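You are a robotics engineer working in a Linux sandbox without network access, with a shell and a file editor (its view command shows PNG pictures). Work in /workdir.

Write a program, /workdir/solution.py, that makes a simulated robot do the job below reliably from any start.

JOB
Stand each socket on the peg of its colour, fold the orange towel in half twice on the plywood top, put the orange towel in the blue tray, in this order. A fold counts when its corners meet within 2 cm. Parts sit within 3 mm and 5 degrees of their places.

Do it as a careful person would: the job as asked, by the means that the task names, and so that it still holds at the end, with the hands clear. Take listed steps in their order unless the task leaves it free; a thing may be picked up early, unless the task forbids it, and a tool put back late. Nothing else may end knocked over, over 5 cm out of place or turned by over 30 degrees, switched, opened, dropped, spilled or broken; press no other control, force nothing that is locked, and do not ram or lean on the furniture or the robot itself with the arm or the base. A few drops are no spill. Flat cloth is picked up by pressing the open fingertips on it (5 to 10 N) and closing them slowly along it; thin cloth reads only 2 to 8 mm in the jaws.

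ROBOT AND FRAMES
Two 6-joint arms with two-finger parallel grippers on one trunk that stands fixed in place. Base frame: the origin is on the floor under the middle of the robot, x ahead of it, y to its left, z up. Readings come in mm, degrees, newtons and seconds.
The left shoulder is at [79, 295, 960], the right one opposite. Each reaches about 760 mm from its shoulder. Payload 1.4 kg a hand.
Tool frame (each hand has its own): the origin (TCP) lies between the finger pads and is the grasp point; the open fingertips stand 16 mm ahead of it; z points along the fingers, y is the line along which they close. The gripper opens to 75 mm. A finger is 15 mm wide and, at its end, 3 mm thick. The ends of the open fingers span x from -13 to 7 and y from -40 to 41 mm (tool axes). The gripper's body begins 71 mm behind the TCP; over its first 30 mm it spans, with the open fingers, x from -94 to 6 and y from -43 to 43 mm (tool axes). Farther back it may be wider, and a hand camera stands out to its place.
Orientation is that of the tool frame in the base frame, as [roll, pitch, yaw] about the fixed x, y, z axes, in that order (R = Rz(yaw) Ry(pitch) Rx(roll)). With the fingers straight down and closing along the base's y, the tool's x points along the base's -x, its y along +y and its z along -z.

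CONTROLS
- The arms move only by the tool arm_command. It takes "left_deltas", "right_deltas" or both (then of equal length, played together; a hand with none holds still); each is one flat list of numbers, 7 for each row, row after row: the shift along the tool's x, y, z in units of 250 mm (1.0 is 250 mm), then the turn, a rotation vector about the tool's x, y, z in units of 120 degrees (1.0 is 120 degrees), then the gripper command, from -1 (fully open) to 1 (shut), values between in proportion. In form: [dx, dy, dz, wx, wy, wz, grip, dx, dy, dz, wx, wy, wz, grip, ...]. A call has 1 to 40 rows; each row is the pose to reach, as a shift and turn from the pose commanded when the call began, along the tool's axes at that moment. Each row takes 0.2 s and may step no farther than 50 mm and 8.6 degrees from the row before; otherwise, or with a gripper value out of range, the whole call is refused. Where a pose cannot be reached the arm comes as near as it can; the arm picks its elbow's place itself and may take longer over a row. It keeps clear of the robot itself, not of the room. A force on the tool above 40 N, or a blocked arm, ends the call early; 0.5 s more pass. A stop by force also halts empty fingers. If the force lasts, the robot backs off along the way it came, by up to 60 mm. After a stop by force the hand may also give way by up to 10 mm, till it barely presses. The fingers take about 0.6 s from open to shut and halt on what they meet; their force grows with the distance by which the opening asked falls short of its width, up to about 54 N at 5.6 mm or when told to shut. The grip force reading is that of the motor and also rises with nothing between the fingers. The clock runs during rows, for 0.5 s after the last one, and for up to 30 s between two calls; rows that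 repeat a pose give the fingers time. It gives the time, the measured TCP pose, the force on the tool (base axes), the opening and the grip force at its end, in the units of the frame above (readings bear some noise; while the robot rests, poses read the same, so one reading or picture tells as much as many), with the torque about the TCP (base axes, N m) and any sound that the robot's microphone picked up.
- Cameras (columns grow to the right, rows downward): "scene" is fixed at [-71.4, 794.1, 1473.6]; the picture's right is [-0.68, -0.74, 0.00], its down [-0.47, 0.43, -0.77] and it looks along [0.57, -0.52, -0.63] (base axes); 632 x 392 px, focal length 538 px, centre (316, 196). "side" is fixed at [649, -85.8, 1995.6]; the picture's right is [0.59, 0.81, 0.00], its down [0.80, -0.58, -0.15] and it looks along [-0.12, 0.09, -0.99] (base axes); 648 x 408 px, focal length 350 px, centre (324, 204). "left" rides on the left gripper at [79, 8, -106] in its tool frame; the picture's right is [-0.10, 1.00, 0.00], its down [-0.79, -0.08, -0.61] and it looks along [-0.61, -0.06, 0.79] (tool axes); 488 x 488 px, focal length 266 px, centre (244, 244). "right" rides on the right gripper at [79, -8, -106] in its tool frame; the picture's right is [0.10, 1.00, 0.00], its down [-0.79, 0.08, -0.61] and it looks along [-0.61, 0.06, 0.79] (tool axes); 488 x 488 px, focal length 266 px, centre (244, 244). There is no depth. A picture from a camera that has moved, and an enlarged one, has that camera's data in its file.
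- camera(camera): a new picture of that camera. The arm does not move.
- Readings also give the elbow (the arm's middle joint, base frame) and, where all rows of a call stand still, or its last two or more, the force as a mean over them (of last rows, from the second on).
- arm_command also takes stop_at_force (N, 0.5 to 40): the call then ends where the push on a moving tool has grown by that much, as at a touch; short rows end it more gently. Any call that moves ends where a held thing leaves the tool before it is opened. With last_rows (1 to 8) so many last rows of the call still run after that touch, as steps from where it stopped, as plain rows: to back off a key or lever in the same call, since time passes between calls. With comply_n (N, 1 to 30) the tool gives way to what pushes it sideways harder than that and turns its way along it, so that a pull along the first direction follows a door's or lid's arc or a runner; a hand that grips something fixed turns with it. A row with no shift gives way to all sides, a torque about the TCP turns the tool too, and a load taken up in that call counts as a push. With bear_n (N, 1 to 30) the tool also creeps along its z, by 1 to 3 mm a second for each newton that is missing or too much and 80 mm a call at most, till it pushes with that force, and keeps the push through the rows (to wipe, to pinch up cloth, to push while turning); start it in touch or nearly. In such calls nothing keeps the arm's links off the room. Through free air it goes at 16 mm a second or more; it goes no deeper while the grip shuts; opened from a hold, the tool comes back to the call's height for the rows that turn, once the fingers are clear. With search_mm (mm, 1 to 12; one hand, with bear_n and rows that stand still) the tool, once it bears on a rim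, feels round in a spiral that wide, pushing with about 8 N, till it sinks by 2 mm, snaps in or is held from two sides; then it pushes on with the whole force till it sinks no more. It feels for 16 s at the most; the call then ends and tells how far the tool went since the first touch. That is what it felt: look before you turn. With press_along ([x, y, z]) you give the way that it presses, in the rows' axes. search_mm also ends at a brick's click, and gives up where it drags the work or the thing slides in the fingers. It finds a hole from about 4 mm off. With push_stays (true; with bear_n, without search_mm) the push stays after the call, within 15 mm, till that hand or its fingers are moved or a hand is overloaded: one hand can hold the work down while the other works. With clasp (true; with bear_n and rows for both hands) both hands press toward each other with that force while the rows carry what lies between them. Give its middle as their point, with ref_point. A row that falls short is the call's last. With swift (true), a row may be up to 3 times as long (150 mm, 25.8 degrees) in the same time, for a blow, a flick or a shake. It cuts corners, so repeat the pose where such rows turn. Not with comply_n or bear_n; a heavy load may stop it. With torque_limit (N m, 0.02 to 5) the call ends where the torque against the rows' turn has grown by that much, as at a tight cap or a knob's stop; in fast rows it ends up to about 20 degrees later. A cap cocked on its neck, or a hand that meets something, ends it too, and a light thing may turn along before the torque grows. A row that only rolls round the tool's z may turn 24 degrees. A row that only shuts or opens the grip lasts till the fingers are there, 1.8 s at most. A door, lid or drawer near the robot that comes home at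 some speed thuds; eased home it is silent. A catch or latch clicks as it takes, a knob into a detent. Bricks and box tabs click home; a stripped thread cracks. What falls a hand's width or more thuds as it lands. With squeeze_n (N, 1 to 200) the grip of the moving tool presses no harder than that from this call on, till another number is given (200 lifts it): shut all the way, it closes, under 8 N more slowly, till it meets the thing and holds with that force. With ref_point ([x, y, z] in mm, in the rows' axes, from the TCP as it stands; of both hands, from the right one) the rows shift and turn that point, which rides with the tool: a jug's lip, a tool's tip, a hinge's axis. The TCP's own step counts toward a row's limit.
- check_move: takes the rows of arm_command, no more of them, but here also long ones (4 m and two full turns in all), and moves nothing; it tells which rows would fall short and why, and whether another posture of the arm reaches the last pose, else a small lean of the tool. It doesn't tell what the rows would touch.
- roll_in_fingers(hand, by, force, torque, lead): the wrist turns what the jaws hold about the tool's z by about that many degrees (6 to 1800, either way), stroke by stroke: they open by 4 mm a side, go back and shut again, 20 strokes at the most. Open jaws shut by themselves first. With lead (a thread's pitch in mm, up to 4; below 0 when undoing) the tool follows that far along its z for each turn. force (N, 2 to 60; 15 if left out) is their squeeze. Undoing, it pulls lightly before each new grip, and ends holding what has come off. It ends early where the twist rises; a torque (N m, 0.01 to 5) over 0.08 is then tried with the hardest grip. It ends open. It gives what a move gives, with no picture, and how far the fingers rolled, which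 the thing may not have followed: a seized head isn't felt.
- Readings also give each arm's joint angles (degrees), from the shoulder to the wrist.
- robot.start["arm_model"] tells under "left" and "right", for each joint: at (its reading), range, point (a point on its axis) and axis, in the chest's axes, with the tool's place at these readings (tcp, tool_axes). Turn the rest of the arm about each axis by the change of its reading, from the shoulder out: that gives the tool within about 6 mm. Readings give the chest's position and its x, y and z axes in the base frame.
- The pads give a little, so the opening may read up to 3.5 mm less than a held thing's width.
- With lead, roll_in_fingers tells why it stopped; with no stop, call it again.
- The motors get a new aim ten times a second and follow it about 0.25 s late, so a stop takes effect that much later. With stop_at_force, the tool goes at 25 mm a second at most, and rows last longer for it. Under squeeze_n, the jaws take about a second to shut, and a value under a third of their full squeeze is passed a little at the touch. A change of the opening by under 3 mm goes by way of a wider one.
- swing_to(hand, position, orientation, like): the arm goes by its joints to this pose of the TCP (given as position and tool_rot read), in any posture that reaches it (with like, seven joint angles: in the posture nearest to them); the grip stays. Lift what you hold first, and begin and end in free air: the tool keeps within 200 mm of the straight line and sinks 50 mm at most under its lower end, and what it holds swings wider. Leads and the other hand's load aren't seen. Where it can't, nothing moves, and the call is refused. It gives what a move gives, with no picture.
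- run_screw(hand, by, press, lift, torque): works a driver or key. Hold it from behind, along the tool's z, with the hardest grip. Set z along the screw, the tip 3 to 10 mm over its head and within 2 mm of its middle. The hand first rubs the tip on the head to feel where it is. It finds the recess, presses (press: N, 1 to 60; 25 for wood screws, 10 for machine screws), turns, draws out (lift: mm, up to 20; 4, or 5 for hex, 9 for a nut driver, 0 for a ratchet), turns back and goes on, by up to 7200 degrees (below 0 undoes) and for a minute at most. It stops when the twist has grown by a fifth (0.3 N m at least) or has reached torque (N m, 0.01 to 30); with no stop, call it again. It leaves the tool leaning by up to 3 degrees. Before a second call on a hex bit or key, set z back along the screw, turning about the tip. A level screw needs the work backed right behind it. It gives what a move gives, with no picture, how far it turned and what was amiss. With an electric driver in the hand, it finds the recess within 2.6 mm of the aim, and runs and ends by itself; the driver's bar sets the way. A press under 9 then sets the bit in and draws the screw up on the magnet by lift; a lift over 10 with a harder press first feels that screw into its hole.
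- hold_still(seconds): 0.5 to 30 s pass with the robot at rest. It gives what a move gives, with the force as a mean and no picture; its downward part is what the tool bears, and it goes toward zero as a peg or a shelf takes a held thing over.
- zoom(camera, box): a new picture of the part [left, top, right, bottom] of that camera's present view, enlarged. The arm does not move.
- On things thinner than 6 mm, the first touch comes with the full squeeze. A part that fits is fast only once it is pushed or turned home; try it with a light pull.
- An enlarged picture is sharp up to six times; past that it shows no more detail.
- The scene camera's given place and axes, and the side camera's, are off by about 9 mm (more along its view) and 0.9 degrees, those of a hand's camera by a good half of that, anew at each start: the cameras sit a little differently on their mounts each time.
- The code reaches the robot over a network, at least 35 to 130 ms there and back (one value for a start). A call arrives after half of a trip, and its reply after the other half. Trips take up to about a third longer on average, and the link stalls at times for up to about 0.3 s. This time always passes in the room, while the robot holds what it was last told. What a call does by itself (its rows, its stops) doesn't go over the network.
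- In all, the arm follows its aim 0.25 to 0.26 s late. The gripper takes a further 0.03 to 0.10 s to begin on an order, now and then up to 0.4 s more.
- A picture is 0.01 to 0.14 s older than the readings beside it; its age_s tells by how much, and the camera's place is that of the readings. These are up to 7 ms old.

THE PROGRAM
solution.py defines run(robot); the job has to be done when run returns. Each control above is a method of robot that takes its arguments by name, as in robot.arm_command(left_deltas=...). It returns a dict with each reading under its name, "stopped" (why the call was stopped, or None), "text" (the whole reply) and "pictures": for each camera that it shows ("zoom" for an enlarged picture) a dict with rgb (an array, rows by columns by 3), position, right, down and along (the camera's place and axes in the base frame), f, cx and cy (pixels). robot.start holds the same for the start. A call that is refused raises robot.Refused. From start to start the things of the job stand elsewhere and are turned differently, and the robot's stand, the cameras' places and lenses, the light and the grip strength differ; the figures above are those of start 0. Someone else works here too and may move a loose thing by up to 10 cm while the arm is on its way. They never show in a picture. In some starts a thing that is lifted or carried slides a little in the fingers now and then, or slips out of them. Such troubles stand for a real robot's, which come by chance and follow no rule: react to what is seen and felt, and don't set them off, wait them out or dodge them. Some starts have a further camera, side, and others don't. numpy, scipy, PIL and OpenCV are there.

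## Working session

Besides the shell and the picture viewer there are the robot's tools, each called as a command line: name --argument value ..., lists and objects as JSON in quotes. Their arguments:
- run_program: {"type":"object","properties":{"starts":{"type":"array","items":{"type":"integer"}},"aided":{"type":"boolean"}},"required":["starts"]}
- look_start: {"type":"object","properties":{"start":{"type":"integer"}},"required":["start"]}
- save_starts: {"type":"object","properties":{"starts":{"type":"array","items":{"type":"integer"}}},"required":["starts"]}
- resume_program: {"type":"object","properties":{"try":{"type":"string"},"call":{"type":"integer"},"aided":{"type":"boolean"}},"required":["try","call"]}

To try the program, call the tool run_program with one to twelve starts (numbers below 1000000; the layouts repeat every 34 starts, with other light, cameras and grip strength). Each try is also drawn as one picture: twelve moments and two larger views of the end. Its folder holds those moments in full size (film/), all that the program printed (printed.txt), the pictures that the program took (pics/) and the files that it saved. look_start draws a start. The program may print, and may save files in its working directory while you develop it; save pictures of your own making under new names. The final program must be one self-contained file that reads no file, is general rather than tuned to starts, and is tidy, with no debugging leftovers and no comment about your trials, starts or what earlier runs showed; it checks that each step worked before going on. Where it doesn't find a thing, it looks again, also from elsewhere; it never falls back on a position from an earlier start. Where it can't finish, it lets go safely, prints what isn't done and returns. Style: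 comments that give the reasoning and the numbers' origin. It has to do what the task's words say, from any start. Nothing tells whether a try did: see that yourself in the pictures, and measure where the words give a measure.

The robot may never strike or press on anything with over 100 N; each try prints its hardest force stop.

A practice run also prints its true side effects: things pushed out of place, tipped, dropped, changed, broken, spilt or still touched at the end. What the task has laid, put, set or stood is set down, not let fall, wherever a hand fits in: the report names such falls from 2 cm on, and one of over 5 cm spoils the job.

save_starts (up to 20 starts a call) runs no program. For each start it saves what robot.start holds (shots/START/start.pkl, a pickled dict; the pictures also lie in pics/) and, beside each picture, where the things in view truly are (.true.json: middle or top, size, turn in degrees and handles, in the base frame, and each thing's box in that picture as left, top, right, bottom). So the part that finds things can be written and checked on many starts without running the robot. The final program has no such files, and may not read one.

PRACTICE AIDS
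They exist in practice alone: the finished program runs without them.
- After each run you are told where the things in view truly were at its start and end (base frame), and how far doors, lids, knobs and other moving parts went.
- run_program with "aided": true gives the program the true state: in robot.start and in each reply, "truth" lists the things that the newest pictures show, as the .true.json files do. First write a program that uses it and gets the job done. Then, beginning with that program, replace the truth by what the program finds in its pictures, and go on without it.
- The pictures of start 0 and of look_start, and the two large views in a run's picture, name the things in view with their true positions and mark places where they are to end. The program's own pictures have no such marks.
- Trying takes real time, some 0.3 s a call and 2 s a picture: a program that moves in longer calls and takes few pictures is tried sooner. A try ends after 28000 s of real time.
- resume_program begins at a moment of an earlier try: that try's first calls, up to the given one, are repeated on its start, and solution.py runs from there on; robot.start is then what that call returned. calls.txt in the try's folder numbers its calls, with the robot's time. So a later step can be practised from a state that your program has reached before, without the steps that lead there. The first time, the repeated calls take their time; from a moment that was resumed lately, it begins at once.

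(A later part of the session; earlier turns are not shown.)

run_program --starts '[43,69,71,72,75,76,78,82,83,84,85,86]' --aided true

```text
start 43: the program ran to its end; ended at 429 s after 338 calls; force stops 0; side effects: none; picture: runs/014_start43/film.png
truly, at the start (base frame, mm): orange banded socket middle [365.0, 467.0, 754.0], turned 93.0 degrees; purple banded socket middle [314.0, 493.0, 754.0], turned -8.0 degrees; yellow banded socket middle [301.0, 263.0, 754.0], turned 93.0 degrees; green banded socket middle [419.0, 459.0, 754.0], turned 21.0 degrees; blue banded socket middle [416.0, 274.0, 754.0], turned 31.0 degrees; red banded socket middle [313.0, 361.0, 754.0], turned 26.0 degrees; white banded socket middle [350.0, 581.0, 754.0], turned -56.0 degrees; orange towel middle [480.0, 65.0, 736.0], its own corners [[300.0, 229.0, 736.0], [345.0, -138.0, 736.0], [660.0, -100.0, 736.0], [614.0, 267.0, 736.0]], 99% lying open; plywood top top [530.0, 80.0, 735.0], turned -90.0 degrees; blue tray top [501.0, -339.0, 739.0], turned -64.0 degrees
truly, at the end (base frame, mm): orange banded socket middle [504.0, 528.0, 766.0], turned 92.0 degrees; purple banded socket middle [504.0, 495.0, 766.0], turned -19.0 degrees; yellow banded socket middle [504.0, 459.0, 766.0], turned 123.0 degrees; green banded socket middle [504.0, 423.0, 766.0], turned 13.0 degrees; blue banded socket middle [504.0, 383.0, 766.0], turned -6.0 degrees; red banded socket middle [505.0, 343.0, 766.0], turned 1.0 degrees; white banded socket middle [505.0, 302.0, 766.0], turned -101.0 degrees; orange towel middle [452.0, 53.0, 742.0], its own corners [[279.0, 142.0, 736.0], [515.0, -48.0, 736.0], [442.0, 161.0, 738.0], [591.0, 188.0, 736.0]], 52%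 lying open; plywood top top [530.0, 80.0, 735.0], turned -90.0 degrees

start 69: the program ran to its end; ended at 474 s after 363 calls; force stops 0; side effects: none; picture: runs/014_start69/film.png
truly, at the start (base frame, mm): orange banded socket middle [438.0, 337.0, 754.0], turned -89.0 degrees; purple banded socket middle [406.0, 266.0, 754.0], turned 160.0 degrees; yellow banded socket middle [514.0, 394.0, 754.0], turned -169.0 degrees; green banded socket middle [535.0, 225.0, 754.0], turned -122.0 degrees; blue banded socket middle [474.0, 550.0, 754.0], turned 178.0 degrees; red banded socket middle [522.0, 310.0, 754.0], turned -94.0 degrees; white banded socket middle [530.0, 502.0, 754.0], turned -23.0 degrees; orange towel middle [580.0, 15.0, 736.0], its own corners [[400.0, 179.0, 736.0], [445.0, -188.0, 736.0], [760.0, -150.0, 736.0], [714.0, 217.0, 736.0]], 99% lying open; plywood top top [630.0, 30.0, 735.0], turned -90.0 degrees; blue tray top [576.0, -365.0, 739.0], turned -92.0 degrees
truly, at the end (base frame, mm): orange banded socket middle [603.0, 479.0, 766.0], turned -3.0 degrees; purple banded socket middle [604.0, 444.0, 766.0], turned -174.0 degrees; yellow banded socket middle [604.0, 409.0, 766.0], turned -169.0 degrees; green banded socket middle [604.0, 371.0, 766.0], turned -104.0 degrees; blue banded socket middle [604.0, 335.0, 766.0], turned 149.0 degrees; red banded socket middle [604.0, 295.0, 766.0], turned -96.0 degrees; white banded socket middle [604.0, 252.0, 766.0], turned -50.0 degrees; orange towel middle [535.0, -6.0, 743.0], its own corners [[432.0, 140.0, 736.0], [497.0, -175.0, 736.0], [523.0, 52.0, 753.0], [729.0, 59.0, 736.0]], 49% lying open; plywood top top [630.0, 30.0, 735.0], turned -90.0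 degrees; blue tray top [576.0, -365.0, 739.0], turned -92.0 degrees; blue tray middle [576.0, -365.0, 750.0], turned -92.0 degrees

start 71: the program ran to its end; ended at 330 s after 259 calls; force stops 0; side effects: none; picture: runs/014_start71/film.png
truly, at the start (base frame, mm): orange banded socket middle [325.0, 280.0, 754.0], turned -61.0 degrees; purple banded socket middle [420.0, 410.0, 754.0], turned 162.0 degrees; yellow banded socket middle [353.0, 348.0, 754.0], turned -1.0 degrees; green banded socket middle [430.0, 209.0, 754.0], turned -9.0 degrees; blue banded socket middle [347.0, 504.0, 754.0], turned 27.0 degrees; red banded socket middle [337.0, 167.0, 754.0], turned -95.0 degrees; white banded socket middle [443.0, 497.0, 754.0], turned 82.0 degrees; orange towel middle [480.0, -35.0, 736.0], its own corners [[300.0, 129.0, 736.0], [345.0, -238.0, 736.0], [660.0, -200.0, 736.0], [614.0, 167.0, 736.0]], 99% lying open; plywood top top [530.0, -20.0, 735.0], turned -90.0 degrees; blue tray top [501.0, -416.0, 739.0], turned -107.0 degrees; socket set leaflet middle [684.0, 385.0, 868.0], turned -90.0 degrees
truly, at the end (base frame, mm): orange banded socket middle [504.0, 430.0, 766.0], turned -41.0 degrees; purple banded socket middle [503.0, 394.0, 766.0], turned 156.0 degrees; yellow banded socket middle [504.0, 359.0, 766.0], turned -3.0 degrees; green banded socket middle [504.0, 322.0, 766.0], turned 5.0 degrees; blue banded socket middle [505.0, 284.0, 766.0], turned -4.0 degrees; red banded socket middle [505.0, 245.0, 766.0], turned -76.0 degrees; white banded socket middle [504.0, 202.0, 766.0], turned 42.0 degrees; orange towel middle [490.0, -415.0, 743.0], its own corners [[586.0, -360.0, 742.0], [585.0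, -343.0, 743.0], [589.0, -365.0, 752.0], [586.0, -352.0, 740.0]], 26% lying open; plywood top top [530.0, -20.0, 735.0], turned -90.0 degrees; blue tray top [501.0, -416.0, 739.0], turned -107.0 degrees; blue tray middle [501.0, -416.0, 750.0], turned -107.0 degrees; socket set leaflet middle [684.0, 385.0, 868.0], turned -90.0 degrees

start 72: the program ran to its end; ended at 743 s after 603 calls; force stops 0; side effects: none; picture: runs/014_start72/film.png
truly, at the start (base frame, mm): orange banded socket middle [489.0, 423.0, 754.0], turned -162.0 degrees; purple banded socket middle [463.0, 214.0, 754.0], turned -61.0 degrees; yellow banded socket middle [515.0, 231.0, 754.0], turned 33.0 degrees; green banded socket middle [427.0, 420.0, 754.0], turned -121.0 degrees; blue banded socket middle [504.0, 359.0, 754.0], turned 17.0 degrees; red banded socket middle [505.0, 489.0, 754.0], turned 119.0 degrees; white banded socket middle [417.0, 343.0, 754.0], turned 33.0 degrees; orange towel middle [580.0, 15.0, 736.0], its own corners [[400.0, 179.0, 736.0], [445.0, -188.0, 736.0], [760.0, -150.0, 736.0], [714.0, 217.0, 736.0]], 99% lying open; plywood top top [630.0, 30.0, 735.0], turned -90.0 degrees; blue tray top [571.0, -385.0, 739.0], turned -104.0 degrees
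truly, at the end (base frame, mm): orange banded socket middle [605.0, 480.0, 766.0], turned -160.0 degrees; purple banded socket middle [605.0, 444.0, 766.0], turned -62.0 degrees; yellow banded socket middle [605.0, 408.0, 766.0], turned 53.0 degrees; green banded socket middle [604.0, 372.0, 766.0], turned -131.0 degrees; blue banded socket middle [605.0, 334.0, 766.0], turned 15.0 degrees; red banded socket middle [604.0, 295.0, 766.0], turned 97.0 degrees; white banded socket middle [656.0, 245.0, 751.0], turned -96.0 degrees; orange towel middle [540.0, -390.0, 751.0], its own corners [[662.0, -321.0, 749.0], [573.0, -456.0, 740.0], [538.0, -307.0, 765.0], [689.0, -344.0, 740.0]], 29% lying open; plywood top top [630.0, 30.0, 735.0], turned -90.0 degrees; blue tray top [571.0, -385.0, 739.0], turned -104.0 degrees; blue tray middle [571.0, -385.0, 750.0], turned -104.0 degrees

start 75: the program ran to its end; ended at 393 s after 315 calls; force stops 0; side effects: none; picture: runs/014_start75/film.png
truly, at the start (base frame, mm): orange banded socket middle [367.0, 231.0, 754.0], turned -172.0 degrees; purple banded socket middle [397.0, 293.0, 754.0], turned -173.0 degrees; yellow banded socket middle [439.0, 382.0, 754.0], turned 86.0 degrees; green banded socket middle [494.0, 340.0, 754.0], turned -60.0 degrees; blue banded socket middle [416.0, 119.0, 754.0], turned -133.0 degrees; red banded socket middle [466.0, 200.0, 754.0], turned -31.0 degrees; white banded socket middle [499.0, 432.0, 754.0], turned 178.0 degrees; orange towel middle [530.0, -135.0, 736.0], its own corners [[350.0, 29.0, 736.0], [395.0, -338.0, 736.0], [710.0, -300.0, 736.0], [664.0, 68.0, 736.0]], 99% lying open; plywood top top [580.0, -120.0, 735.0], turned -90.0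 degrees; blue tray top [545.0, -523.0, 739.0], turned -106.0 degrees; socket set leaflet middle [691.0, 292.0, 868.0], turned -91.0 degrees
truly, at the end (base frame, mm): orange banded socket middle [553.0, 329.0, 766.0], turned -149.0 degrees; purple banded socket middle [554.0, 295.0, 766.0], turned -175.0 degrees; yellow banded socket middle [554.0, 259.0, 766.0], turned 69.0 degrees; green banded socket middle [554.0, 222.0, 766.0], turned -81.0 degrees; blue banded socket middle [554.0, 185.0, 766.0], turned -120.0 degrees; red banded socket middle [554.0, 145.0, 766.0], turned -33.0 degrees; white banded socket middle [554.0, 102.0, 766.0], turned 139.0 degrees; orange towel middle [536.0, -539.0, 748.0], its own corners [[653.0, -483.0, 742.0], [526.0, -625.0, 747.0], [672.0, -523.0, 741.0], [649.0, -485.0, 740.0]], 29% lying open; plywood top top [580.0, -120.0, 735.0], turned -90.0 degrees; blue tray top [545.0, -523.0, 739.0], turned -106.0 degrees; blue tray middle [545.0, -523.0, 750.0], turned -106.0 degrees; socket set leaflet middle [691.0, 292.0, 868.0], turned -91.0 degrees

start 76: the program ran to its end; ended at 430 s after 340 calls; force stops 0; side effects: none; picture: runs/014_start76/film.png
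truly, at the start (base frame, mm): orange banded socket middle [468.0, 206.0, 754.0], turned 117.0 degrees; purple banded socket middle [366.0, 360.0, 754.0], turned 102.0 degrees; yellow banded socket middle [374.0, 275.0, 754.0], turned -30.0 degrees; green banded socket middle [470.0, 267.0, 754.0], turned -86.0 degrees; blue banded socket middle [414.0, 361.0, 754.0], turned -172.0 degrees; red banded socket middle [475.0, 484.0, 754.0], turned -53.0 degrees; white banded socket middle [414.0, 189.0, 754.0], turned -178.0 degrees; orange towel middle [530.0, -35.0, 736.0], its own corners [[350.0, 129.0, 736.0], [395.0, -238.0, 736.0], [710.0, -200.0, 736.0], [664.0, 167.0, 736.0]], 99% lying open; plywood top top [580.0, -20.0, 735.0], turned -90.0 degrees; blue tray top [635.0, -409.0, 739.0], turned -102.0 degrees
truly, at the end (base frame, mm): orange banded socket middle [554.0, 429.0, 766.0], turned 146.0 degrees; purple banded socket middle [553.0, 395.0, 766.0], turned 101.0 degrees; yellow banded socket middle [554.0, 358.0, 766.0], turned -79.0 degrees; green banded socket middle [554.0, 321.0, 766.0], turned -79.0 degrees; blue banded socket middle [555.0, 284.0, 766.0], turned 178.0 degrees; red banded socket middle [554.0, 245.0, 766.0], turned -81.0 degrees; white banded socket middle [554.0, 202.0, 766.0], turned -156.0 degrees; orange towel middle [641.0, -427.0, 743.0], its own corners [[751.0, -378.0, 748.0], [746.0, -386.0, 746.0], [743.0, -399.0, 753.0], [753.0, -379.0, 740.0]], 26% lying open; plywood top top [580.0, -20.0, 735.0], turned -90.0 degrees; blue tray top [635.0, -410.0, 739.0], turned -102.0 degrees; blue tray middle [635.0, -410.0, 750.0], turned -102.0 degrees

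start 78: the program ran to its end; ended at 356 s after 268 calls; force stops 0; side effects: none; picture: runs/014_start78/film.png
truly, at the start (base frame, mm): orange banded socket middle [400.0, 396.0, 754.0], turned 91.0 degrees; purple banded socket middle [472.0, 356.0, 754.0], turned 7.0 degrees; yellow banded socket middle [467.0, 302.0, 754.0], turned 168.0 degrees; green banded socket middle [496.0, 251.0, 754.0], turned -159.0 degrees; blue banded socket middle [421.0, 354.0, 754.0], turned 10.0 degrees; red banded socket middle [355.0, 494.0, 754.0], turned 67.0 degrees; white banded socket middle [556.0, 492.0, 754.0], turned -85.0 degrees; orange towel middle [530.0, -35.0, 736.0], its own corners [[350.0, 129.0, 736.0], [395.0, -238.0, 736.0], [710.0, -200.0, 736.0], [664.0, 167.0, 736.0]], 99% lying open; plywood top top [580.0, -20.0, 735.0], turned -90.0 degrees; blue tray top [536.0, -414.0, 739.0], turned -92.0 degrees
truly, at the end (base frame, mm): orange banded socket middle [554.0, 429.0, 766.0], turned 89.0 degrees; purple banded socket middle [553.0, 394.0, 766.0], turned 11.0 degrees; yellow banded socket middle [554.0, 359.0, 766.0], turned 174.0 degrees; green banded socket middle [553.0, 322.0, 766.0], turned -149.0 degrees; blue banded socket middle [554.0, 284.0, 766.0], turned 0.0 degrees; red banded socket middle [554.0, 245.0, 766.0], turned 28.0 degrees; white banded socket middle [554.0, 203.0, 766.0], turned -117.0 degrees; orange towel middle [514.0, -24.0, 740.0], its own corners [[357.0, 77.0, 736.0], [543.0, -162.0, 736.0], [463.0, 78.0, 744.0], [669.0, 120.0, 736.0]], 55% lying open; plywood top top [580.0, -20.0, 735.0], turned -90.0 degrees; blue tray top [536.0, -414.0, 739.0], turned -92.0 degrees; blue tray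 middle [536.0, -414.0, 750.0], turned -92.0 degrees

start 82: the program ran to its end; ended at 475 s after 362 calls; force stops 0; side effects: none; picture: runs/014_start82/film.png
truly, at the start (base frame, mm): orange banded socket middle [444.0, 333.0, 754.0], turned -75.0 degrees; purple banded socket middle [408.0, 106.0, 754.0], turned 89.0 degrees; yellow banded socket middle [469.0, 260.0, 754.0], turned 16.0 degrees; green banded socket middle [478.0, 411.0, 754.0], turned 109.0 degrees; blue banded socket middle [453.0, 165.0, 754.0], turned -161.0 degrees; red banded socket middle [384.0, 347.0, 754.0], turned 74.0 degrees; white banded socket middle [366.0, 176.0, 754.0], turned 76.0 degrees; orange towel middle [530.0, -85.0, 736.0], its own corners [[350.0, 79.0, 736.0], [395.0, -288.0, 736.0], [710.0, -250.0, 736.0], [664.0, 117.0, 736.0]], 99% lying open; plywood top top [580.0, -70.0, 735.0], turned -90.0 degrees; blue tray top [531.0, -452.0, 739.0], turned -84.0 degrees
truly, at the end (base frame, mm): orange banded socket middle [554.0, 380.0, 766.0], turned -71.0 degrees; purple banded socket middle [555.0, 345.0, 766.0], turned 122.0 degrees; yellow banded socket middle [555.0, 309.0, 766.0], turned 23.0 degrees; green banded socket middle [555.0, 271.0, 766.0], turned -87.0 degrees; blue banded socket middle [555.0, 233.0, 766.0], turned -149.0 degrees; red banded socket middle [554.0, 195.0, 766.0], turned 60.0 degrees; white banded socket middle [554.0, 152.0, 766.0], turned 54.0 degrees; orange towel middle [555.0, -58.0, 738.0], its own corners [[381.0, 41.0, 736.0], [535.0, -186.0, 736.0], [687.0, 57.0, 739.0], [697.0, 61.0, 736.0]], 54% lying open; plywood top top [580.0, -70.0, 735.0], turned -90.0 degrees; blue tray top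 [531.0, -452.0, 739.0], turned -84.0 degrees; blue tray middle [531.0, -452.0, 750.0], turned -84.0 degrees

start 83: the program ran to its end; ended at 343 s after 297 calls; force stops 0; side effects: none; picture: runs/014_start83/film.png
truly, at the start (base frame, mm): orange banded socket middle [375.0, 99.0, 754.0], turned 15.0 degrees; purple banded socket middle [406.0, 336.0, 754.0], turned 24.0 degrees; yellow banded socket middle [376.0, 149.0, 754.0], turned -79.0 degrees; green banded socket middle [432.0, 279.0, 754.0], turned 164.0 degrees; blue banded socket middle [473.0, 156.0, 754.0], turned -162.0 degrees; red banded socket middle [391.0, 218.0, 754.0], turned 33.0 degrees; white banded socket middle [440.0, 475.0, 754.0], turned -9.0 degrees; orange towel middle [530.0, -85.0, 736.0], its own corners [[350.0, 79.0, 736.0], [395.0, -288.0, 736.0], [710.0, -250.0, 736.0], [664.0, 117.0, 736.0]], 99% lying open; plywood top top [580.0, -70.0, 735.0], turned -90.0 degrees; blue tray top [484.0, -467.0, 739.0], turned -91.0 degrees; socket set leaflet middle [734.0, 335.0, 868.0], turned -90.0 degrees
truly, at the end (base frame, mm): orange banded socket middle [554.0, 379.0, 766.0], turned 59.0 degrees; purple banded socket middle [554.0, 344.0, 766.0], turned 23.0 degrees; yellow banded socket middle [554.0, 309.0, 766.0], turned -52.0 degrees; green banded socket middle [554.0, 272.0, 766.0], turned 165.0 degrees; blue banded socket middle [553.0, 233.0, 766.0], turned -152.0 degrees; red banded socket middle [554.0, 195.0, 766.0], turned 37.0 degrees; white banded socket middle [553.0, 152.0, 766.0], turned -51.0 degrees; orange towel middle [485.0, -459.0, 743.0], its own corners [[565.0, -371.0, 742.0], [561.0, -367.0, 746.0], [570.0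, -388.0, 752.0], [563.0, -371.0, 740.0]], 26% lying open; plywood top top [580.0, -70.0, 735.0], turned -90.0 degrees; blue tray top [484.0, -467.0, 739.0], turned -91.0 degrees; blue tray middle [484.0, -467.0, 750.0], turned -91.0 degrees

start 84: the program ran to its end; ended at 389 s after 307 calls; force stops 0; side effects: none; picture: runs/014_start84/film.png
truly, at the start (base frame, mm): orange banded socket middle [403.0, 542.0, 754.0], turned 162.0 degrees; purple banded socket middle [349.0, 279.0, 754.0], turned -16.0 degrees; yellow banded socket middle [431.0, 261.0, 754.0], turned -140.0 degrees; green banded socket middle [397.0, 182.0, 754.0], turned -163.0 degrees; blue banded socket middle [371.0, 365.0, 754.0], turned -144.0 degrees; red banded socket middle [426.0, 435.0, 754.0], turned -36.0 degrees; white banded socket middle [471.0, 511.0, 754.0], turned -59.0 degrees; orange towel middle [480.0, -35.0, 736.0], its own corners [[300.0, 129.0, 736.0], [345.0, -238.0, 736.0], [660.0, -200.0, 736.0], [614.0, 167.0, 736.0]], 99% lying open; plywood top top [530.0, -20.0, 735.0], turned -90.0 degrees; blue tray top [516.0, -402.0, 739.0], turned -79.0 degrees
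truly, at the end (base frame, mm): orange banded socket middle [503.0, 429.0, 766.0], turned 144.0 degrees; purple banded socket middle [505.0, 395.0, 766.0], turned 2.0 degrees; yellow banded socket middle [505.0, 359.0, 766.0], turned -127.0 degrees; green banded socket middle [504.0, 323.0, 766.0], turned -141.0 degrees; blue banded socket middle [504.0, 284.0, 766.0], turned -92.0 degrees; red banded socket middle [505.0, 243.0, 766.0], turned -65.0 degrees; white banded socket middle [504.0, 202.0, 766.0], turned -97.0 degrees; orange towel middle [501.0, -391.0, 749.0], its own corners [[571.0, -275.0, 750.0], [540.0, -463.0, 760.0], [589.0, -309.0, 745.0], [572.0, -284.0, 740.0]], 28% lying open; plywood top top [530.0, -20.0, 735.0], turned -90.0 degrees; blue tray top [516.0, -402.0, 739.0], turned -79.0 degrees; blue tray middle [516.0, -402.0, 750.0], turned -79.0 degrees; socket set leaflet middle [653.0, 383.0, 868.0], turned -91.0 degrees

start 85: the program ran to its end; ended at 433 s after 331 calls; force stops 0; side effects: none; picture: runs/014_start85/film.png
truly, at the start (base frame, mm): orange banded socket middle [473.0, 525.0, 754.0], turned -108.0 degrees; purple banded socket middle [368.0, 272.0, 754.0], turned 28.0 degrees; yellow banded socket middle [446.0, 249.0, 754.0], turned 142.0 degrees; green banded socket middle [361.0, 319.0, 754.0], turned 26.0 degrees; blue banded socket middle [385.0, 456.0, 754.0], turned 117.0 degrees; red banded socket middle [515.0, 585.0, 754.0], turned 56.0 degrees; white banded socket middle [426.0, 384.0, 754.0], turned 0.0 degrees; orange towel middle [530.0, 15.0, 736.0], its own corners [[350.0, 179.0, 736.0], [395.0, -188.0, 736.0], [710.0, -150.0, 736.0], [664.0, 217.0, 736.0]],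 99% lying open; plywood top top [580.0, 30.0, 735.0], turned -90.0 degrees; blue tray top [595.0, -376.0, 739.0], turned -99.0 degrees
truly, at the end (base frame, mm): orange banded socket middle [553.0, 479.0, 766.0], turned -120.0 degrees; purple banded socket middle [555.0, 445.0, 766.0], turned 51.0 degrees; yellow banded socket middle [554.0, 408.0, 766.0], turned 162.0 degrees; green banded socket middle [553.0, 372.0, 766.0], turned 31.0 degrees; blue banded socket middle [554.0, 334.0, 766.0], turned 67.0 degrees; red banded socket middle [554.0, 295.0, 766.0], turned 23.0 degrees; white banded socket middle [554.0, 253.0, 766.0], turned -7.0 degrees; orange towel middle [588.0, -390.0, 744.0], its own corners [[684.0, -321.0, 743.0], [682.0, -320.0, 745.0], [695.0, -361.0, 743.0], [670.0, -302.0, 740.0]], 28% lying open; plywood top top [580.0, 30.0, 735.0], turned -90.0 degrees; blue tray top [595.0, -376.0, 739.0], turned -99.0 degrees; blue tray middle [595.0, -376.0, 750.0], turned -99.0 degrees; lid middle [605.0, -790.0, 814.0], turned -85.0 degrees

start 86: the program ran to its end; ended at 294 s after 251 calls; force stops 0; side effects: none; picture: runs/014_start86/film.png
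truly, at the start (base frame, mm): orange banded socket middle [429.0, 282.0, 754.0], turned 116.0 degrees; purple banded socket middle [360.0, 333.0, 754.0], turned 176.0 degrees; yellow banded socket middle [304.0, 321.0, 754.0], turned -100.0 degrees; green banded socket middle [302.0, 479.0, 754.0], turned -143.0 degrees; blue banded socket middle [356.0, 289.0, 754.0], turned -77.0 degrees; red banded socket middle [378.0, 431.0, 754.0], turned -2.0 degrees; white banded socket middle [375.0, 487.0, 754.0], turned -21.0 degrees; orange towel middle [480.0, 15.0, 736.0], its own corners [[300.0, 179.0, 736.0], [345.0, -188.0, 736.0], [660.0, -150.0, 736.0], [614.0, 217.0, 736.0]], 99% lying open; plywood top top [530.0, 30.0, 735.0], turned -90.0 degrees; blue tray top [587.0, -355.0, 739.0], turned -70.0 degrees; socket set leaflet middle [684.0, 435.0, 868.0], turned -90.0 degrees
truly, at the end (base frame, mm): orange banded socket middle [504.0, 480.0, 766.0], turned 141.0 degrees; purple banded socket middle [505.0, 445.0, 766.0], turned 167.0 degrees; yellow banded socket middle [504.0, 409.0, 766.0], turned -111.0 degrees; green banded socket middle [504.0, 372.0, 766.0], turned -171.0 degrees; blue banded socket middle [505.0, 334.0, 766.0], turned -71.0 degrees; red banded socket middle [504.0, 295.0, 766.0], turned -19.0 degrees; white banded socket middle [504.0, 252.0, 766.0], turned -59.0 degrees; orange towel middle [593.0, -370.0, 746.0], its own corners [[662.0, -291.0, 745.0], [640.0, -260.0, 742.0], [646.0, -275.0, 746.0], [643.0, -260.0, 740.0]], 25% lying open; plywood top top [530.0, 30.0, 735.0], turned -90.0 degrees; blue tray top [587.0, -355.0, 739.0], turned -70.0 degrees; blue tray middle [587.0, -355.0, 750.0], turned -70.0 degrees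; socket set leaflet middle [684.0, 435.0, 868.0], turned -90.0 degrees
```

```bash
cd /workdir && ls src dev runs | head -150 && wc -l src/*.py
```

```text
dev:
ba.pkl
ba.py
ba2.py
ba3.py
bands.pkl
base.py
c1.py
c2.py
c3.py
c4.py
c5.py
c6.py
c7.py
c8.py
c9.py
cal.pkl
dbg.py
e1.py
e10.py
e11.py
e12.py
e2.py
e3.py
e4.py
e5.py
e6.py
e7.py
e8.py
e9.py
ed.py
f1.py
g.pkl
k1.py
k2.py
k3.py
k4.py
k5.py
k6.py
lib.py
mk.sh
mock.py
mont.py
offs.pkl
s1.py
s2.py
s3.py
s4.py
s5.py
sh.py
summ.py
t1.py
t2.py
t3.py
t4.py
t5.py
t6.py
tile.py
v1.py
v2.py
vis.py

runs:
003_start0
004_start0
005_start1
005_start16
005_start20
005_start3
005_start7
005_start9
006_start1
007_start18
007_start22
007_start3
008_start14
008_start16
008_start22
008_start24
008_start28
008_start7
009_start10
009_start17
009_start18
009_start22
009_start24
009_start32
009_start4
009_start7
010_start11
010_start13
010_start17
010_start6
010_start9
011_start11
011_start13
011_start6
012_start34
012_start36
012_start39
012_start40
012_start43
012_start45
012_start46
012_start47
012_start53
012_start59
012_start64
012_start65
013_start34
013_start36
013_start39
013_start40
013_start43
013_start45
013_start46
013_start47
013_start53
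013_start59
013_start64
013_start65
014_start43
014_start69
014_start71
014_start72
014_start75
014_start76
014_start78
014_start82
014_start83
014_start84
014_start85
014_start86

src:
a_head.py
b_arm.py
c_view.py
d_towelview.py
e_rig.py
f_survey.py
g_cloth.py
h_sockets.py
i_towel.py
   61 src/a_head.py
  107 src/b_arm.py
  342 src/c_view.py
  125 src/d_towelview.py
  214 src/e_rig.py
   88 src/f_survey.py
   38 src/g_cloth.py
  305 src/h_sockets.py
  147 src/i_towel.py
 1427 total
```

```bash
cd /workdir && cat src/a_head.py src/b_arm.py
```

```text
"""Stand seven sockets on their pegs, fold a towel twice and lay it in a tray."""
import cv2
import numpy as np
from scipy.optimize import least_squares
from scipy.spatial.transform import Rotation

TABLE = 735.0
COLOURS = ("orange", "purple", "yellow", "green", "blue", "red", "white")
HUE = {"orange": (22, 8, .62), "purple": (280, 28, .33), "yellow": (46, 9, .62),
       "green": (125, 40, .3), "blue": (223, 20, .33), "red": (2, 10, .55)}
BAND_TINT = np.array([-54, 65, -86, -151, 112, -4])
RADIUS = np.array([10.9, 10.9, 11.4, 12.2, 13.6, 15.3, 16.7])
HEIGHT = 38.0
BAND = (16.0, 28.3)
RAIL_TOP = TABLE + 12.3
PEG_TOP = RAIL_TOP + 15
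PEG_Y = np.array([106.8, 72.6, 37.0, 0.0, -38.4, -78.2, -119.4])
LABEL_FROM_PEG = np.array([-30.5, 8.0])
LABEL_HALF = 6.1

X, Y, Z = np.eye(3)


class Trouble(Exception):
    """A step cannot be finished."""


def unit(v):
    return v / (np.linalg.norm(v, axis=-1, keepdims=True) + 1e-12)


def length(v):
    return np.linalg.norm(v, axis=-1)


def turn(vector):
    """Rotation matrix of a rotation vector in degrees."""
    return cv2.Rodrigues(np.radians(np.asarray(vector, float)))[0]


def turn_vector(matrix):
    return Rotation.from_matrix(matrix).as_rotvec(degrees=True)


def bearing(v):
    return np.degrees(np.arctan2(v[1], v[0]))


def wrap(angle, period=360):
    return (angle + period / 2) % period - period / 2


def at_height(point, z):
    return np.array([point[0], point[1], z], float)


def hand_axes(heading, lean, roll=0):
    """Tool axes: fingers down, leaning forward along `heading`, rolled about themselves."""
    return turn(heading * Z) @ turn((180 - lean) * Y) @ turn(roll * Z)


# ---------------------------------------------------------------- one arm

JOINTS = [0, 1, 3, 4, 5, 6]             # the third of the seven readings is a dummy
# Degrees per joint. FRICTION is how far a moving joint trails its command (a first guess,
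# learnt on the way); PLAY is how far the link then trails the motor's reading.
FRICTION = np.array([.2, .85, .65, .7, .52, .45])
PLAY = np.array([.14, 0, 0, 0, .06, .06])
SAG = np.array([0, .0014, 0, 0, 0, 0])  # degrees per mm of reach: the shoulder bends unread
STIFFNESS = np.array([1.4, 1.4, 1.4, .6, .18, .18])     # N m per degree off the aim


class Arm:
    """Kinematics of one arm, with what is known of its errors and its friction."""

    def __init__(self, start, name):
        self.name, self.side = name, 1 if name == "left" else -1
        model, chest = start["arm_model"][name], np.array(start["chest position"])
        self.zero, self.limits, points, axes = (
            np.array(model[key])[JOINTS] for key in ("at", "range", "point", "axis"))
        self.points, self.axes = points + chest, unit(axes)
        self.base = self.points[0]
        self.tcp = np.array(model["tcp"]) + chest
        self.tool = Rotation.from_matrix(np.array(model["tool_axes"]).T).as_matrix()
        picture = start["pictures"][name]
        self.lens = self.tool.T @ (picture["position"] - self.tcp)
        self.lens_axes = self.tool.T @ np.array([picture[k] for k in ("right", "down", "along")]).T
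        self.set_errors(np.zeros(13))
        self.friction = FRICTION.copy()
        self.way = np.zeros(6)          # from -1 to 1: against which side friction holds
        self.grip = -1.0
        self.read(start)
        self.aim = self.joints.copy()

    def read(self, reply):
        """Take in a reply. The joints come from the tool's pose, which has more digits."""
        axes = Rotation.from_euler("xyz", reply[self.name + "_tool_rot"], degrees=True).as_matrix()
        rough = np.array(reply[self.name + "_joint angles"])[JOINTS]
        self.joints = self.solve(np.array(reply[self.name + "_position"]), axes, rough, -3)[0]
        self.width = reply[self.name + "_gripper_width"]
        self.force = np.array(reply[self.name + "_ft_force"])

    def forward(self, joints):
        """Tool place, tool axes and Jacobian (mm and degrees per degree) of an ideal arm."""
        rotation, shift, points, axes = np.eye(3), np.zeros(3), [], []
        for point, axis, angle in zip(self.points, self.axes, joints - self.zero):
            points.append(rotation @ point + shift)
            axes.append(rotation @ axis)
            rotation = rotation @ turn(axis * angle)
            shift = points[-1] - rotation @ point
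        place, axes = rotation @ self.tcp + shift, np.array(axes)
        return place, rotation @ self.tool, np.vstack([np.radians(np.cross(axes, place - points)).T, axes.T])

    def solve(self, place, axes, joints, margin=0):
        """Joints of an ideal arm for this pose, and whether they reach it."""
        weight = np.array([1, 1, 1, 4, 4, 4])           # a degree counts like 4 mm
        for _ in range(25):
            here, frame, jacobian = self.forward(joints)
            error = np.r_[place - here, turn_vector(axes @ frame.T)] * weight
            if abs(error).max() < .02:
                return joints, True
            jacobian *= weight[:, None]
            step = np.linalg.solve(jacobian.T @ jacobian + .01 * np.eye(6), jacobian.T @ error)
            joints = np.clip(joints + step * min(1, 25 / abs(step).max()),
                             self.limits[:, 0] + margin, self.limits[:, 1] - margin)
        return joints, False

    def set_errors(self, errors):
        """Six joint offsets, the camera's shift and turn on its mount, and a height offset.

        The readings are right about the tool's place in the start posture, however askew
        the wrist is, so what the offsets would add there is taken off everywhere.
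        """
        self.errors = errors
        self.shift = self.tcp - self.forward(self.zero + errors[:6])[0] + errors[12] * Z

    def true_pose(self, joints, way):
        place, axes, _ = self.forward(joints + self.bend(self.forward(joints)[0]) - PLAY * way)
        return place + self.shift, axes

    def bend(self, place):
        """True joint angles less their readings."""
        return self.errors[:6] + SAG * (length((place - self.base)[:2]) - 400)

    def joints_for(self, place, axes, near=None, margin=1):
        """The readings at which the tool truly has this pose, and whether it can."""
        bend = self.bend(place)
        if near is None:
            near = np.array([-self.side * bearing(place - self.base), 35, 85, 40, 90, 0])
        joints, reached = self.solve(place - self.shift, axes, near + bend, -8)
        within = np.clip(joints - bend, self.limits[:, 0] + margin, self.limits[:, 1] - margin)
        return within, reached and np.allclose(within, joints - bend) and within[2] > 7 * margin

    def reaches(self, place, axes):
        return self.joints_for(place, axes, margin=5)[1]

    def pose(self):
        """Where the tool truly is."""
        return self.true_pose(self.joints, self.way)

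    def mount(self):
        return self.lens + self.errors[6:9], turn(self.errors[9:12]) @ self.lens_axes

    def camera(self, joints, way):
        (place, axes), (lens, lens_axes) = self.true_pose(joints, way), self.mount()
        return place + axes @ lens, axes @ lens_axes
```

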